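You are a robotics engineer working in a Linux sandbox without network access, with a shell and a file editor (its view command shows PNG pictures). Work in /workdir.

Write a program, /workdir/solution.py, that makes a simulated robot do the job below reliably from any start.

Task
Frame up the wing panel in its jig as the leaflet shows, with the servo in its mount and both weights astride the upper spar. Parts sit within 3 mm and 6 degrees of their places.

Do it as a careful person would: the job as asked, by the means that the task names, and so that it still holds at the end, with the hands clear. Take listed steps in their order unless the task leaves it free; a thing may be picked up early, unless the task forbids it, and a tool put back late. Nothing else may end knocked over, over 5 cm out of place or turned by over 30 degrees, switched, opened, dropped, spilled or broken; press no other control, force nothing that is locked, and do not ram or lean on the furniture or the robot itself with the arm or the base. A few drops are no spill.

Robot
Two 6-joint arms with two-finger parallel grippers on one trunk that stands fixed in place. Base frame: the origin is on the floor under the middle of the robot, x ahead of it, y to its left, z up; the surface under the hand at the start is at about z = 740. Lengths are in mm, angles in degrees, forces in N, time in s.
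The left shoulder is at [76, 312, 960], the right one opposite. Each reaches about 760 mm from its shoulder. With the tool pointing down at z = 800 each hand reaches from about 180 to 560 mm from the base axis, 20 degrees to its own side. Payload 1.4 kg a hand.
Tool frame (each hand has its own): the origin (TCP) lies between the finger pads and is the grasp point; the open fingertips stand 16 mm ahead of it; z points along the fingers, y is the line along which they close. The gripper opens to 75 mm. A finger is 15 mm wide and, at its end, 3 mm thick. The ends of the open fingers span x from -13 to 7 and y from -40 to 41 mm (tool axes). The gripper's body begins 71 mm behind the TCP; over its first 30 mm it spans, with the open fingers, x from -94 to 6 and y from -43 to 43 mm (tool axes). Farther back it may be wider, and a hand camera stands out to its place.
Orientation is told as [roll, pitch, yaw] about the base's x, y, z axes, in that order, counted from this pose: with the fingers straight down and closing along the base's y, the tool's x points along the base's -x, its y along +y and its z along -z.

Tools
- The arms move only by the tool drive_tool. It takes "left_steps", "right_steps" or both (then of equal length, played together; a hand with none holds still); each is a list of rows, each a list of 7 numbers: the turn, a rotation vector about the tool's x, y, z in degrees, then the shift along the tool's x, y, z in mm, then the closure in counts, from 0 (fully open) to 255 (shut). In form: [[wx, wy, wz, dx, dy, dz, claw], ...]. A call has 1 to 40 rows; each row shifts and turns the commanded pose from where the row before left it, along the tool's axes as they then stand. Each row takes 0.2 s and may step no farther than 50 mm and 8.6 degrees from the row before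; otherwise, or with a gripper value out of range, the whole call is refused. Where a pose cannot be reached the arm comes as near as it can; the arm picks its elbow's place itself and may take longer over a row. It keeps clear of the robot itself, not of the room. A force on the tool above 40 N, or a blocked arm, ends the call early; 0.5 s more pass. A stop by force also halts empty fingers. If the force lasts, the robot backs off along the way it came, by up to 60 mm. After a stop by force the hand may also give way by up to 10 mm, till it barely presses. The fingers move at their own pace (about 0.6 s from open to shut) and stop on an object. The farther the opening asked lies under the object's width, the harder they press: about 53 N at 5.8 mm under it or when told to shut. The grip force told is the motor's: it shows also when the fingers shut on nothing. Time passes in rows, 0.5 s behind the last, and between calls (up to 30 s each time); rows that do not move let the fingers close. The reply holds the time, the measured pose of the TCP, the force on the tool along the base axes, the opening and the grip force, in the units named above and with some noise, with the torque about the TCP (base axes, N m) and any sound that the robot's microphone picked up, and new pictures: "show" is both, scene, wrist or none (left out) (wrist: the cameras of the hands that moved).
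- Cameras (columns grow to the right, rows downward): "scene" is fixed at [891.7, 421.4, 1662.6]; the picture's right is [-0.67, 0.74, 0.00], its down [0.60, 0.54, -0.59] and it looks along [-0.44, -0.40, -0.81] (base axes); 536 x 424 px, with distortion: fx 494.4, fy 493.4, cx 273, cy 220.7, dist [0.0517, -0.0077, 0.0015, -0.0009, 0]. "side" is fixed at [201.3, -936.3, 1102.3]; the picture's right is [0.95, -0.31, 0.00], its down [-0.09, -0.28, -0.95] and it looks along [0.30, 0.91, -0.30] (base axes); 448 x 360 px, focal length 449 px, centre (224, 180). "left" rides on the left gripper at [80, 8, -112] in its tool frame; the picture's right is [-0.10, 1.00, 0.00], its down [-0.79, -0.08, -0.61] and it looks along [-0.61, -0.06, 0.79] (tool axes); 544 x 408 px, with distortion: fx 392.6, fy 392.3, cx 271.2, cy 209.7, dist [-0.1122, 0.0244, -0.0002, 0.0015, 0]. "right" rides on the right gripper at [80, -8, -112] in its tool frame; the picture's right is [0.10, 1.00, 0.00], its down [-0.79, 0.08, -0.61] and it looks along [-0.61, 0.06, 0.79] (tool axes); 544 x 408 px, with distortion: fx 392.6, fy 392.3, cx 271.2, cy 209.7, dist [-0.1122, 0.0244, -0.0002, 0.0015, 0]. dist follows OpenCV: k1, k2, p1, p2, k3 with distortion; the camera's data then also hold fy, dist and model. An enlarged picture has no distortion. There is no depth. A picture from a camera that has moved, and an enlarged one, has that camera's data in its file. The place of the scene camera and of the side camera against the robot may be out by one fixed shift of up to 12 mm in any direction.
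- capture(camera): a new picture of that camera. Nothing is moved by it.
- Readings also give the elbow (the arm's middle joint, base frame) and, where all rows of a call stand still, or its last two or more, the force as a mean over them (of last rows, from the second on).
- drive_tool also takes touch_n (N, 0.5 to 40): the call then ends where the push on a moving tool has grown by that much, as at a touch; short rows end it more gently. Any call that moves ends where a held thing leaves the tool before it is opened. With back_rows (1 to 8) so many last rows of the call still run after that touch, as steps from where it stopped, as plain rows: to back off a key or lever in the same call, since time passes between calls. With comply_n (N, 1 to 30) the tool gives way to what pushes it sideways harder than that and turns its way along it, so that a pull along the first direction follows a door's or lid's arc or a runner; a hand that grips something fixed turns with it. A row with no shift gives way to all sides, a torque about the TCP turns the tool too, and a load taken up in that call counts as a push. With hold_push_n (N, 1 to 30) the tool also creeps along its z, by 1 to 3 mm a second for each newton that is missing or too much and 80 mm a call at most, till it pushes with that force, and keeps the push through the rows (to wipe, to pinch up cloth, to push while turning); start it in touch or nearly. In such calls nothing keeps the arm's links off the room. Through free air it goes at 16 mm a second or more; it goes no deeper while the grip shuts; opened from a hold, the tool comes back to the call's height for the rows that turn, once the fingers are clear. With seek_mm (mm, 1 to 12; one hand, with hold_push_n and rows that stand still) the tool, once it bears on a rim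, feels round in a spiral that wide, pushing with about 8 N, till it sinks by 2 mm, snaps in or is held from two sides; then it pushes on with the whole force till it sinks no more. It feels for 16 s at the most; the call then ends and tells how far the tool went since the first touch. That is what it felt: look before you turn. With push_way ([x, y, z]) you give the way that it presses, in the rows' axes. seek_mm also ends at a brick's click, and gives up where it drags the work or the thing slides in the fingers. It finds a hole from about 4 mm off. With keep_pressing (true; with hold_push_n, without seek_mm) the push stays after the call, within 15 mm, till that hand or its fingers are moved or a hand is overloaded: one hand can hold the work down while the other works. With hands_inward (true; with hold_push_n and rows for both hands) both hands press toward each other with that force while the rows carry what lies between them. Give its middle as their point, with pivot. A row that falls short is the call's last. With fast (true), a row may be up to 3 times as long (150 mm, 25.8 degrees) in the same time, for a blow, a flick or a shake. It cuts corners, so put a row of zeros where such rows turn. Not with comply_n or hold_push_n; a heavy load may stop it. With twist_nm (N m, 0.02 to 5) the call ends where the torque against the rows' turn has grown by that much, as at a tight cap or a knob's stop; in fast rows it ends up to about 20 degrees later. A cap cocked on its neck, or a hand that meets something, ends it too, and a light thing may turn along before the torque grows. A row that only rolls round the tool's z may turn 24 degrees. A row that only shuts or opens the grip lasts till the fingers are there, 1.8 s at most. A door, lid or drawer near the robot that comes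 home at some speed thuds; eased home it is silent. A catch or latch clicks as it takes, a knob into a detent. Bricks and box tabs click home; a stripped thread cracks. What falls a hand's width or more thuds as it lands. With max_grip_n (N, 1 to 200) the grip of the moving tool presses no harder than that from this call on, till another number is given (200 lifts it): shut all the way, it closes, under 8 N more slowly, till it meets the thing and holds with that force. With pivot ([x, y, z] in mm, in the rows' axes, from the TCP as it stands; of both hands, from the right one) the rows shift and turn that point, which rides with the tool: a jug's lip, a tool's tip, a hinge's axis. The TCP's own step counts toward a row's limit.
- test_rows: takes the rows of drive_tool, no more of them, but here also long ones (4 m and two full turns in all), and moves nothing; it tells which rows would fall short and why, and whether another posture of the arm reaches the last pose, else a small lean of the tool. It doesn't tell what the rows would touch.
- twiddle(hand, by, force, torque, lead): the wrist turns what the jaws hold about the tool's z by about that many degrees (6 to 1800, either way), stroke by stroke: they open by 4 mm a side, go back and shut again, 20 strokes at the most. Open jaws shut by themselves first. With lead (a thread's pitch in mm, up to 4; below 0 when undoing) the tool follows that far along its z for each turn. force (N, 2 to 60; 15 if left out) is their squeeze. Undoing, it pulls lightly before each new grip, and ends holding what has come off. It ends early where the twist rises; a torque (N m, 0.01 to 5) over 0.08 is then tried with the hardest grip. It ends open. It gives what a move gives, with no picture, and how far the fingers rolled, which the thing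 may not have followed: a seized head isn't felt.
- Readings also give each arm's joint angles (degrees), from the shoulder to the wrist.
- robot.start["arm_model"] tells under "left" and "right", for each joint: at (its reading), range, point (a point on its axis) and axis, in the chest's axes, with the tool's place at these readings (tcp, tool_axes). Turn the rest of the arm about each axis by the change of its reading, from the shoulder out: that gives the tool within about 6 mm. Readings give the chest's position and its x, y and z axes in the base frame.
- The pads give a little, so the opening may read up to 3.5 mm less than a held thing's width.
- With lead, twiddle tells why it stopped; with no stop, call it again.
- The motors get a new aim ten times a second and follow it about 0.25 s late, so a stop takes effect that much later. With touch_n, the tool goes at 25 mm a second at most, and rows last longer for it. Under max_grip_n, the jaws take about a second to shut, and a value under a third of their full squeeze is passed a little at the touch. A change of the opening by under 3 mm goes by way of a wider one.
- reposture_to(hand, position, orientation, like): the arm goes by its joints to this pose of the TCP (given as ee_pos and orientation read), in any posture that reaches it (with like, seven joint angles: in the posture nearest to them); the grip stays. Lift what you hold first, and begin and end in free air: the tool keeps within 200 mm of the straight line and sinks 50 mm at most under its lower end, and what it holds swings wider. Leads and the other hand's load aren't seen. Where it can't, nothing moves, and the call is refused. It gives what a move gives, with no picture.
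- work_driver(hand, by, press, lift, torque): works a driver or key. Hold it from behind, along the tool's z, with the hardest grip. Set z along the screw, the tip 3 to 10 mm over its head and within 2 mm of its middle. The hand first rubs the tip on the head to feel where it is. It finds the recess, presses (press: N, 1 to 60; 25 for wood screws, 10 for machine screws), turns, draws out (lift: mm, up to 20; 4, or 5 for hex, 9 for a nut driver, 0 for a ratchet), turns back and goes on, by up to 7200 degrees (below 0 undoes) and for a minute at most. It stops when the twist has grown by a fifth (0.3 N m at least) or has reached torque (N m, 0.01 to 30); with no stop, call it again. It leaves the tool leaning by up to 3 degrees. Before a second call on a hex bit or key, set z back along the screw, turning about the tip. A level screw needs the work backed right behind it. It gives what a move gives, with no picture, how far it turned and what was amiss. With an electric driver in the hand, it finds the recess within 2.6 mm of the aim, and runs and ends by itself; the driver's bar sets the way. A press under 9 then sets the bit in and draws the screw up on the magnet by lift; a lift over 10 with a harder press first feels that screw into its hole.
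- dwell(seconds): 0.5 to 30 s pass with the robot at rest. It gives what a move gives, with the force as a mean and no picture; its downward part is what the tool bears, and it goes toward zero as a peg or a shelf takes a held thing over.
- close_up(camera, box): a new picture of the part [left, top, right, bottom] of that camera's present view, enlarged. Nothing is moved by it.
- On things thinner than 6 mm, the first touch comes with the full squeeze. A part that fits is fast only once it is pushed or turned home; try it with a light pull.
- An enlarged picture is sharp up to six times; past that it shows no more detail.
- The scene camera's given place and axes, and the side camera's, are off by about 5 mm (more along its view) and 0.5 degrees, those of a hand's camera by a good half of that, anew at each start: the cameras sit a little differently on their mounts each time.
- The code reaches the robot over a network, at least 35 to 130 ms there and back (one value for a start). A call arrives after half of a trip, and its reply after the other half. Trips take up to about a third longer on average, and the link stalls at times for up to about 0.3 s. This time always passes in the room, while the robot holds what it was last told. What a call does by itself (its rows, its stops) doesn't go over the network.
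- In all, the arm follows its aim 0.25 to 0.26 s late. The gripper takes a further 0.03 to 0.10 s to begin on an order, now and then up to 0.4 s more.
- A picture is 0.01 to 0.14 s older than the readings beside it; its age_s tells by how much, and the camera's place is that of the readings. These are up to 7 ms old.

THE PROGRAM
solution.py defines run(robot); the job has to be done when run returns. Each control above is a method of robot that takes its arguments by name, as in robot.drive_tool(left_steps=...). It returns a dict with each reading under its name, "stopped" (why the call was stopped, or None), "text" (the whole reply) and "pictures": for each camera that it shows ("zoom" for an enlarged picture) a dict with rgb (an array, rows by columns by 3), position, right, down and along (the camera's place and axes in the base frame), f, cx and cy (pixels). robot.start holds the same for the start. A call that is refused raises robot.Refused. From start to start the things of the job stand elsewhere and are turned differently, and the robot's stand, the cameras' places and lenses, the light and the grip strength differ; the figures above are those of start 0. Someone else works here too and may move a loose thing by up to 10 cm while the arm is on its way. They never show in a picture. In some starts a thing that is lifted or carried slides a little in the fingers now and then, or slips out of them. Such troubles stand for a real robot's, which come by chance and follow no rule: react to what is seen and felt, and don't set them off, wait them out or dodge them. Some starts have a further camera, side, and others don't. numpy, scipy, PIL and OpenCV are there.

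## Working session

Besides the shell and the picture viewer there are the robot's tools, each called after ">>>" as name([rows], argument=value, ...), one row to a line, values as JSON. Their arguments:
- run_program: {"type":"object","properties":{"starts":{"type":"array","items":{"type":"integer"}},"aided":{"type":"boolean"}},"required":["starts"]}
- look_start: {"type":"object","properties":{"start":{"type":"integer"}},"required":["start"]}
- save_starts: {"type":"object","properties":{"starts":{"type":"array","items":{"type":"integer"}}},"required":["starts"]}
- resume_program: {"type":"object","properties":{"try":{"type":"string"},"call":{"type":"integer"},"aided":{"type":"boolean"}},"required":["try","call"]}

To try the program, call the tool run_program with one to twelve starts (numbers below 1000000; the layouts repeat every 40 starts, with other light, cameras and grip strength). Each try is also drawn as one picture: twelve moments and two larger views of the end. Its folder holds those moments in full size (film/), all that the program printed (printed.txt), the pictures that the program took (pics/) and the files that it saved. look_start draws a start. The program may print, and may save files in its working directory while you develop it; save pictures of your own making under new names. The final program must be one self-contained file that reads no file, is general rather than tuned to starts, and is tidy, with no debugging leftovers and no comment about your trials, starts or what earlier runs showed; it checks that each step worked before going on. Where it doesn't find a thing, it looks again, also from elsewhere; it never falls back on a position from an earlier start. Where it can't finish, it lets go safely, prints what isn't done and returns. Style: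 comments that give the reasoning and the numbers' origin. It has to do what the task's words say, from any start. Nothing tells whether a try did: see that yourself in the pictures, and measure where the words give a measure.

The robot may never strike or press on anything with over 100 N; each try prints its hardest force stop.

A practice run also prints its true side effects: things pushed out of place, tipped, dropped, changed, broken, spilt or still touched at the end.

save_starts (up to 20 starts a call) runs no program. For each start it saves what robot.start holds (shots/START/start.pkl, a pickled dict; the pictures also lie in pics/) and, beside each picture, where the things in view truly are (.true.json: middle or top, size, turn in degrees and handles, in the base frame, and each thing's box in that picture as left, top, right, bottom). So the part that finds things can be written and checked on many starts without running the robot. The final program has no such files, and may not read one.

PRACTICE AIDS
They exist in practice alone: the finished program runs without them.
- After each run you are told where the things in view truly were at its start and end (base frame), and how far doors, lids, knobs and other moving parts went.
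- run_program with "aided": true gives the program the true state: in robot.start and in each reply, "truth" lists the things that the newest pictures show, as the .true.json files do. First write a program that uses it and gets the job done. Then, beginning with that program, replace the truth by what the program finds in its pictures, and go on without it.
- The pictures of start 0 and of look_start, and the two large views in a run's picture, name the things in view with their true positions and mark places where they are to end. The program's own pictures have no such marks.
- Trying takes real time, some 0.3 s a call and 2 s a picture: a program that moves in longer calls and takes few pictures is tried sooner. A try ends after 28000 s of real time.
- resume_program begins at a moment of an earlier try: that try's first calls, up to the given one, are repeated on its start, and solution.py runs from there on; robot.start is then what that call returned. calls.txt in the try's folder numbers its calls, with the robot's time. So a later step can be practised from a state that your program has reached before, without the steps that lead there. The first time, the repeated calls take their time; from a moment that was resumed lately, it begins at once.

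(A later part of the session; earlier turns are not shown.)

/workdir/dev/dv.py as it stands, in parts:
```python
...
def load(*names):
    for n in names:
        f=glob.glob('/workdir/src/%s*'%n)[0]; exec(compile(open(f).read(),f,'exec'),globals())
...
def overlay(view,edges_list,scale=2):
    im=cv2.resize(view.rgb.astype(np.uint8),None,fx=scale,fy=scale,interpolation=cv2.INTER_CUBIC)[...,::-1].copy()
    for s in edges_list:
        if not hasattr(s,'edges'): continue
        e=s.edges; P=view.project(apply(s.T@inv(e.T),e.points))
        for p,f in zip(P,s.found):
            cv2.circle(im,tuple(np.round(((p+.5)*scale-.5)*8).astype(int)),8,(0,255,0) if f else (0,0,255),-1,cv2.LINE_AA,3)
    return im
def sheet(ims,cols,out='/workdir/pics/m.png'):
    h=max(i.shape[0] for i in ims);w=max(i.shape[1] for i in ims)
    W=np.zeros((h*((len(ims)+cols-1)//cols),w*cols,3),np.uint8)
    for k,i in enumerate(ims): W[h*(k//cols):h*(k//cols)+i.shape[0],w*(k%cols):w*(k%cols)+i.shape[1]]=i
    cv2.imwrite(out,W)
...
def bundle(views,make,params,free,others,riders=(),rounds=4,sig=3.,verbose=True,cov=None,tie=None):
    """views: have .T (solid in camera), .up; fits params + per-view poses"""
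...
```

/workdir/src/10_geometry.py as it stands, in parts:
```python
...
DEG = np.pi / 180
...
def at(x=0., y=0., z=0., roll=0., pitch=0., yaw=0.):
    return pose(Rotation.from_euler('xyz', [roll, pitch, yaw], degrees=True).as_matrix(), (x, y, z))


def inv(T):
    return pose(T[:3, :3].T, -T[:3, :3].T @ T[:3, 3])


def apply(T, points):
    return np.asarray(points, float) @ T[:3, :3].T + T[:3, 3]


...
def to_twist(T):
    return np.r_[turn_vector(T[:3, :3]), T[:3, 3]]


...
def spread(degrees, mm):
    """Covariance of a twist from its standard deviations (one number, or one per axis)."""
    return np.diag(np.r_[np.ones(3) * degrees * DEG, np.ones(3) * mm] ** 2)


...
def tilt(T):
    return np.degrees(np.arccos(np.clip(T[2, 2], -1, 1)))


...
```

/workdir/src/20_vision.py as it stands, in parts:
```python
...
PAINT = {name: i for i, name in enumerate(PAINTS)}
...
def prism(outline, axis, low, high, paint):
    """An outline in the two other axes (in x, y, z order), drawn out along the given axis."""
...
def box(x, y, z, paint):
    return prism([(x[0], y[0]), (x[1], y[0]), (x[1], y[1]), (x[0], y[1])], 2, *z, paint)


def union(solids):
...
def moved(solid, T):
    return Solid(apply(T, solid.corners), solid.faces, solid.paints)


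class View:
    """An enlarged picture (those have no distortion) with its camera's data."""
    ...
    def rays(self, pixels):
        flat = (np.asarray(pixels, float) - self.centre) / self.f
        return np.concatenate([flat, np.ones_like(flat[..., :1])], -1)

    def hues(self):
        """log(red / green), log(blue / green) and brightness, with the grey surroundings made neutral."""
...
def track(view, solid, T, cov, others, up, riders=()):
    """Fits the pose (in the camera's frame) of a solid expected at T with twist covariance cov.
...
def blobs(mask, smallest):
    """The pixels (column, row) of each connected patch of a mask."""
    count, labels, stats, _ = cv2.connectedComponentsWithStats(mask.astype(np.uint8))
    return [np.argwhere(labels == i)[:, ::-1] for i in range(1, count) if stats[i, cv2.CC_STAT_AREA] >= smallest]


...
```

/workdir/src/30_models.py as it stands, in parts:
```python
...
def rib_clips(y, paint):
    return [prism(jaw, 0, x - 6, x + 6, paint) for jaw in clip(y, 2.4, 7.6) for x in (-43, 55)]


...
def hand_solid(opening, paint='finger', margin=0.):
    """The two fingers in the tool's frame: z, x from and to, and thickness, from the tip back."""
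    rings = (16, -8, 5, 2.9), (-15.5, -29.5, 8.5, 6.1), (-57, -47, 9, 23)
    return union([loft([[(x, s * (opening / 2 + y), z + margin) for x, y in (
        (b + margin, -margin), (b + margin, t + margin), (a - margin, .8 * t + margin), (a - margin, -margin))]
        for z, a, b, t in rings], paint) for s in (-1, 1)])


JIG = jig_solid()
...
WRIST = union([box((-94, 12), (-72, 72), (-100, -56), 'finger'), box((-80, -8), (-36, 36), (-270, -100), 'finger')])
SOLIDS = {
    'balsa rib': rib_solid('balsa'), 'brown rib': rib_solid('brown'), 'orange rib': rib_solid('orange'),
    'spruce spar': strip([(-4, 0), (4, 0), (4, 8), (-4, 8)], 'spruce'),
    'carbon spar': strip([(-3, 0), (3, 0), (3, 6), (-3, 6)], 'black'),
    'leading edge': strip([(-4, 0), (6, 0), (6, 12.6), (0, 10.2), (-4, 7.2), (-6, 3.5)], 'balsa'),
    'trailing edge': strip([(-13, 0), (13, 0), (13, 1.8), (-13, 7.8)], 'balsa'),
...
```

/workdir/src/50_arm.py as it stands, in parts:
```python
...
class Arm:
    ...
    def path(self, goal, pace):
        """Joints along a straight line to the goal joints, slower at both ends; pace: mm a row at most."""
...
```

View /workdir/pics/m.png

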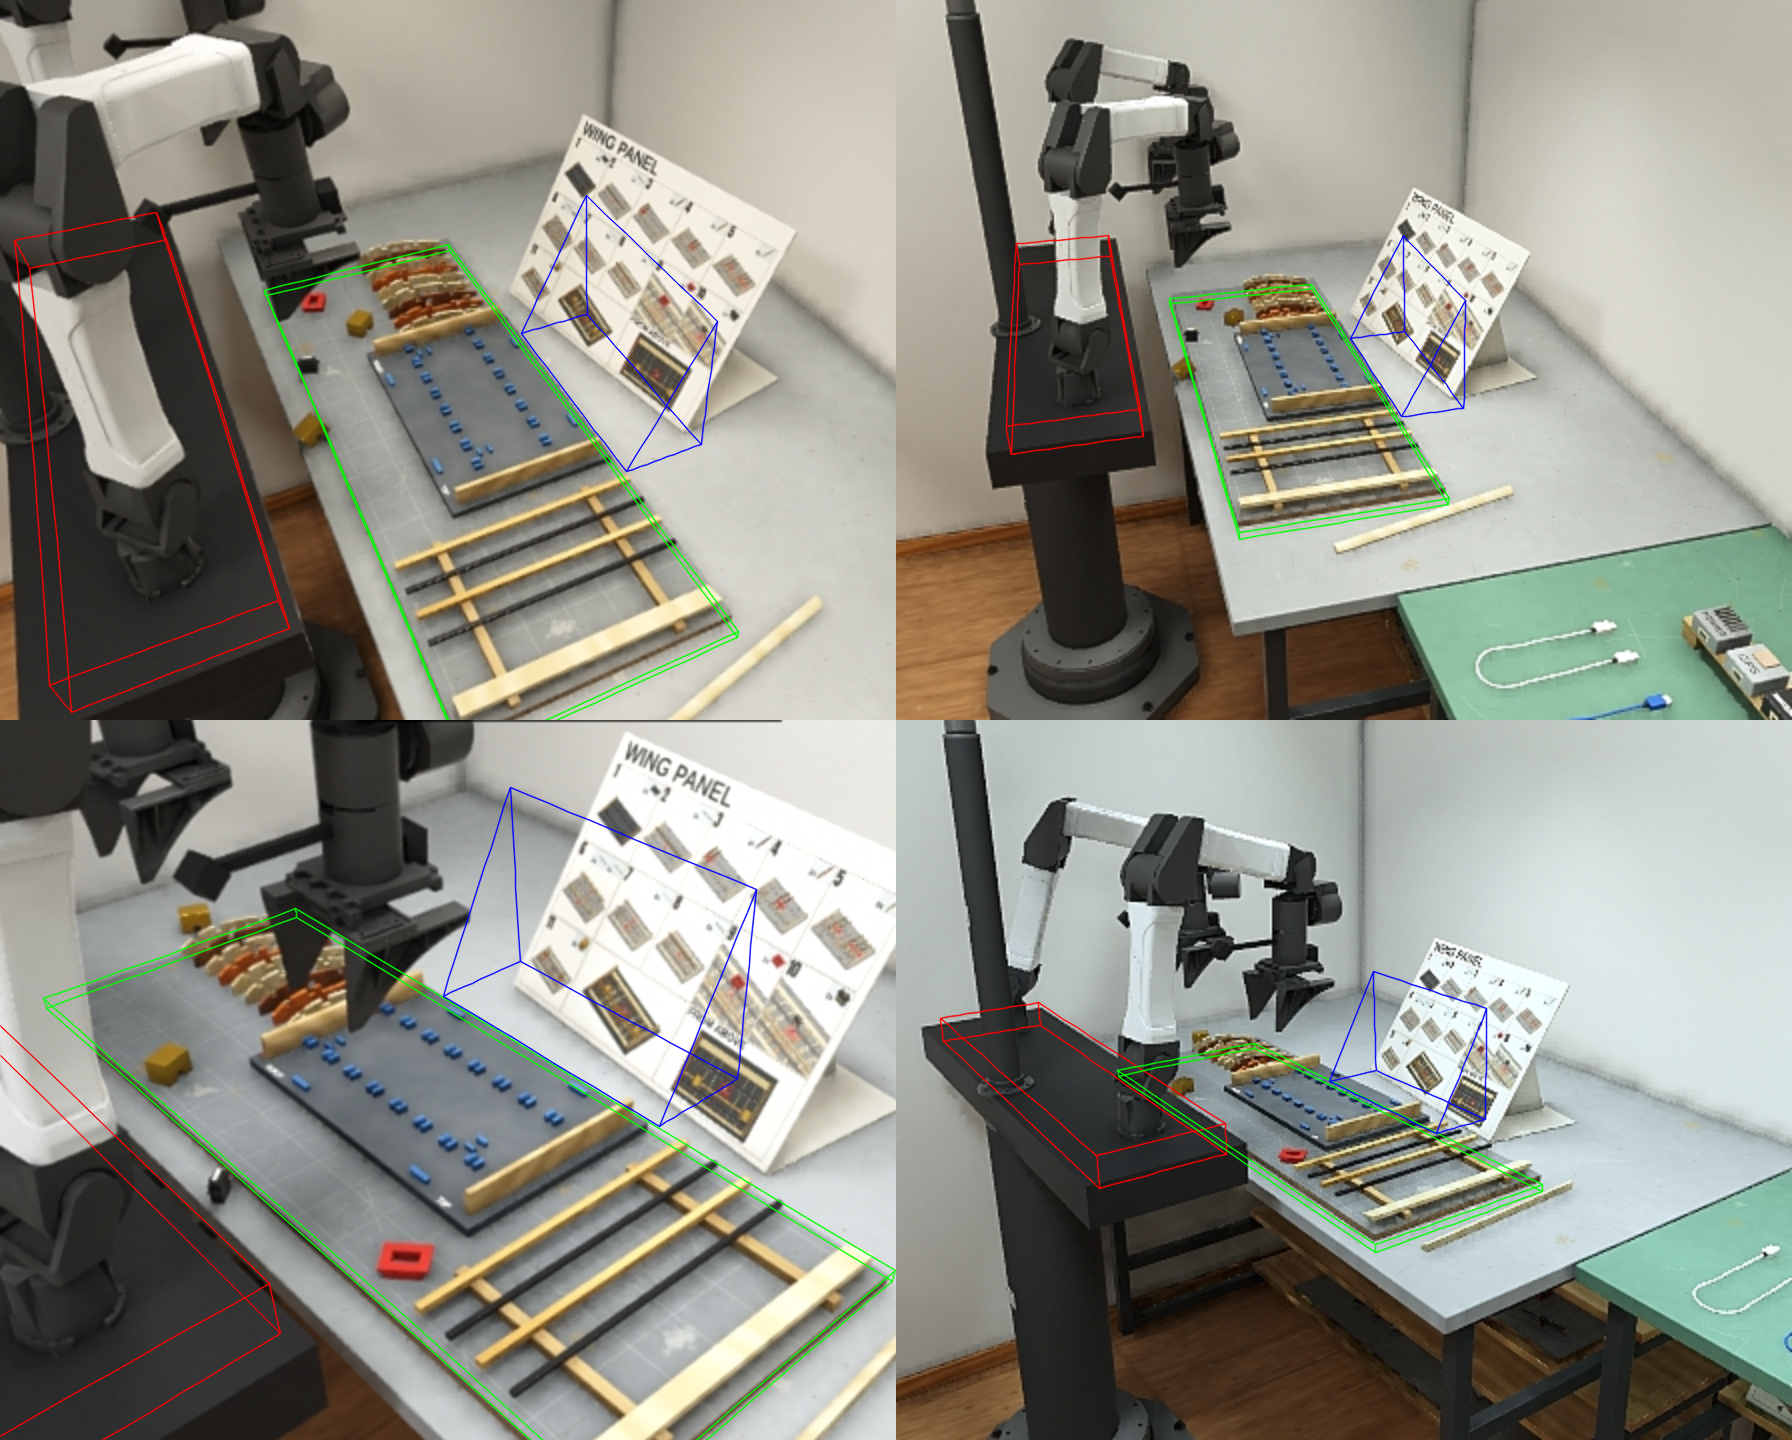

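```bash
cd /workdir; cat > dev/fitbench.py <<'E'
import sys; sys.path.insert(0,'/workdir/dev')
from dv import *
import dv
E=[e for r in ('012_start2','012_start4','013_start2','013_start13') for e in pickle.load(open(f'runs/{r}/log.pkl','rb'))]
RACK=201+28.*np.arange(9)
names='balsa orange brown balsa balsa orange balsa brown balsa'.split()
parts=[(SOLIDS[n+' rib'],at(35,y,-14)) for n,y in zip(names,RACK)]+[(SOLIDS[n],at(-35,y,-2,yaw=90)) for n,y in (('spruce spar',-222),('carbon spar',-259),('spruce spar',-296),('carbon spar',-333),('leading edge',-370),('trailing edge',-414))]
def make(p):
    mat=box((p['x0'],p['x1']),(p['y0'],p['y1']),(-26,-14),'brown'); mat.paints[1]=PAINT['mat']
    return union([JIG,mat]+[box((x-p['bw'],x+p['bw']),(p['b0'],p['b1']),(-14,-2),'spruce') for x in (p['bx0'],p['bx1'])]+[moved(j,at(p['rx'],p['ry']+28*k,-14)) for k in range(9) for j in rib_clips(0,'spruce')])
P=dict(x0=-197,x1=135,y0=-442,y1=451,bw=6,b0=-434,b1=-206,bx0=-135,bx1=65,rx=35,ry=201)
views=[]
for e in E:
    if e['tag'] in('survey','jig','le'):
        v=View(e['pic']); v.T=inv(e['T']); v.up=e['T'][2,:3]; v.hand=[(hand_solid(e['width']),inv(e['mount2'])),(WRIST,inv(e['mount2']))]; views.append(v)
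P=bundle(views,make,P,list(P),lambda v:v.hand,riders=parts,rounds=5,cov=spread(.5,2.5),sig=4)
print(np.array([v.s.share for v in views]))
sheet([overlay(v,[v.s],1) for v in views[10:22]],4)
# weight
P=dict(a=18,b=13,h=26,g=5,d=9)
def mk(p): return prism([(-p['a'],0),(-p['g'],0),(-p['g'],p['d']),(p['g'],p['d']),(p['g'],0),(p['a'],0),(p['a'],p['h']),(-p['a'],p['h'])],1,-p['b'],p['b'],'brass')
views=[]
for e in E:
    if e['tag']=='weight':
        v=View(e['pic']); C=e['T']; v.up=C[2,:3]; r,b,l=v.hues(); px=max(blobs((b<-.6)&(r<.45),500),key=len).mean(0); ray=C[:3,:3]@v.rays(px); g=C[:3,3]+ray*(-1-C[2,3])/ray[2]
        s=max((track(v,mk(P),inv(C)@at(*g,yaw=y)@at(z=-13),spread([5,5,8],2.5),[],v.up) for y in range(0,180,15)),key=lambda s:s.count*(2-1/max(s.share,.01))); v.T=s.T; views.append(v); print(round(s.share,2),(C@s.T)[:3,3],round(tilt(C@s.T)),end='; ')
bundle(views,mk,P,['b','h','g','d'],lambda v:[],rounds=5,cov=spread(1,1.5),sig=1.5,verbose=False)
# fingers
for e in E:
    if e['tag']=='own':
        v=View(e['pic']); seen=inv(e['mount']); s=track(v,hand_solid(e['width'],'black'),seen,spread(.5,2.5),[(WRIST,seen)],e['T'][2,:3])
        print(e['side'],round(s.share,2),s.count,apply(inv(seen)@s.T,(0,0,16))-(0,0,16),to_twist(inv(seen)@s.T)[:3]/DEG,np.sqrt(np.diag(s.cov))[3:])
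E
time python3 dev/fitbench.py
```

```text
share 0.81 min 0.45
share 0.83 min 0.46
share 0.85 min 0.66
share 0.85 min 0.72
share 0.86 min 0.72
x0=-199.71(0.09) x1=129.68(4.00) y0=-438.45(1.46) y1=448.91(0.75) bw=5.82(0.07) b0=-433.49(0.78) b1=-204.63(0.26) bx0=-134.96(0.13) bx1=65.05(0.33) rx=34.89(0.30) ry=200.68(0.21)
[0.92 0.79 0.8  0.75 0.78 0.88 0.92 0.95 0.85 0.79 0.92 0.94 0.92 0.89 0.87 0.72 0.9  0.94 0.89 0.9  0.77 0.77]
0.8 [-70.32 282.06 -16.2 ] 1; 0.92 [-67.8  284.57 -15.18] 1; 0.95 [-187.36  266.91  -14.23] 0; 0.73 [-185.51  267.15  -12.97] 1; 0.98 [-200.79  336.28  -17.91] 0; 0.87 [-198.47  342.32  -16.84] 1; 0.82 [-113.06  272.16  -16.61] 1; 0.87 [-110.01  276.23  -15.75] 1; b=12.96(0.02) h=25.81(0.06) g=5.01(0.07) d=10.05(0.11)
right 0.92 208 [-1.73  0.46  0.42] [-0.64 -0.46 -0.37] [0.07 0.03 0.15]
left 0.89 198 [-1.21 -0.16 -1.03] [ 0.4  -0.39  0.21] [0.07 0.03 0.15]
right 0.9 203 [ 2.94  2.   -2.2 ] [-0.57 -0.2  -0.56] [0.07 0.03 0.15]
left 0.85 191 [ 0.75 -0.26 -1.94] [ 0.79 -0.31  0.5 ] [0.07 0.03 0.16]
right 0.92 207 [-1.73  0.45  0.43] [-0.64 -0.46 -0.36] [0.07 0.03 0.15]
left 0.89 197 [-1.21 -0.16 -1.04] [ 0.4  -0.39  0.2 ] [0.07 0.03 0.15]
right 0.92 209 [-0.06 -0.79 -0.15] [-0.67 -0.27 -0.3 ] [0.07 0.03 0.15]
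left 0.87 199 [ 2.87  0.28 -3.03] [ 0.25 -0.14  0.77] [0.07 0.03 0.14]
real	0m12.205s
user	0m16.235s
sys	0m0.568s
```

```bash
cd /workdir; ls runs/013_start2 | head; python3 - <<'E'
import sys; sys.path.insert(0,'/workdir/dev')
from dv import *
L=pickle.load(open('runs/012_start2/log.pkl','rb')); e=L[6]; v=View(e['pic']); C=e['T']
def g(px,z):
    r=C[:3,:3]@v.rays(np.array(px)/.9); return C[:3,3]+r*(z-C[2,3])/r[2]
print('table corner',g((1864-1469,33),-26),g((1840-1469,330),-26),'skirting',g((1840-1469,20),-766))
L=pickle.load(open('runs/012_start4/log.pkl','rb')); e=L[6]; v=View(e['pic']); C=e['T']
print('table corner',g((1905-1469,447-369),-26),g((1872-1469,690-369),-26),'skirting',g((1790-1469,430-369),-766))
s=pickle.load(open('shots/2/start.pkl','rb')); print(s['left_ee_pos'],s['right_ee_pos']); print({k:v for k,v in s['arm_model']['right'].items()})
for n in range(20):
    s=pickle.load(open(f'shots/{n}/start.pkl','rb')); print(np.round(s['left_ee_pos']),np.round(s['right_ee_pos']),end='; ')
E
```

```text
calls.txt
film
film.png
log.pkl
pics
printed.txt
solution.py
table corner [-237.09  647.09  -26.  ] [130.22 644.97 -26.  ] skirting [-294.77  870.53 -766.  ]
table corner [-241.95  636.27  -26.  ] [ 68.19 632.06 -26.  ] skirting [-242.22  670.45 -766.  ]
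[285.3, 421.7, 970.4] [226.7, -499.6, 972.3]
{'at': [-42.98, 4.21, 0.0, 102.14, 73.92, 90.77, -43.04], 'range': [[-148.0, 173.0], [-88.0, 118.0], [0.0, 0.0], [2.0, 175.0], [-88.0, 88.0], [2.0, 178.0], [-118.0, 118.0]], 'point': [[60.0, -300.0, -40.9], [74.6, -313.6, 0.0], [74.6, -313.6, 0.0], [88.8, -326.8, 263.3], [273.2, -498.6, 251.9], [301.8, -525.3, 177.7], [272.5, -498.6, 142.6]], 'axis': [[0.0, 0.0, 1.0], [0.6817, 0.7316, 0.0], [0.0, 0.0, 0.0], [0.6817, 0.7316, 0.0], [0.6817, 0.7316, 0.0], [-0.7316, 0.6817, 0.0048], [-0.0127, -0.0066, -0.9999]], 'slides': [False, False, False, False, False, False, False], 'tcp': [226.8, -499.5, 12.2], 'tool_axes': [[-0.9999, -0.0011, 0.0127], [-0.0011, 1.0, -0.0066], [-0.0127, -0.0066, -0.9999]]}
[253. 477. 972.] [ 308. -128.  972.]; [257. 470. 972.] [ 254. -102. 1014.]; [285. 422. 970.] [ 227. -500.  972.]; [ 279.  442. 1007.] [ 296. -157.  972.]; [275. 444. 972.] [ 294. -156. 1031.]; [293. 418. 978.] [ 288. -171. 1021.]; [321.  98. 973.] [ 318. -235.  973.]; [ 263.  461. 1002.] [ 297. -156.  973.]; [ 261.  463. 1011.] [ 316. -109.  973.]; [257. 471. 972.] [ 310. -129.  973.]; [ 275.  448. 1024.] [ 309. -124.  973.]; [ 287.  171. 1001.] [ 254.  -98. 1022.]; [287. 421. 991.] [ 346. -193.  972.]; [243. 490. 972.] [271. -50. 973.]; [ 240.  489. 1019.] [ 281. -434.  973.]; [311. 120. 973.] [ 297. -144.  973.]; [223. 505. 972.] [ 291. -418.  971.]; [275. 443. 970.] [ 333. -214.  973.]; [241. 487. 972.] [265. -73. 973.]; [241. 487. 966.] [ 279. -440.  999.]; 
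```

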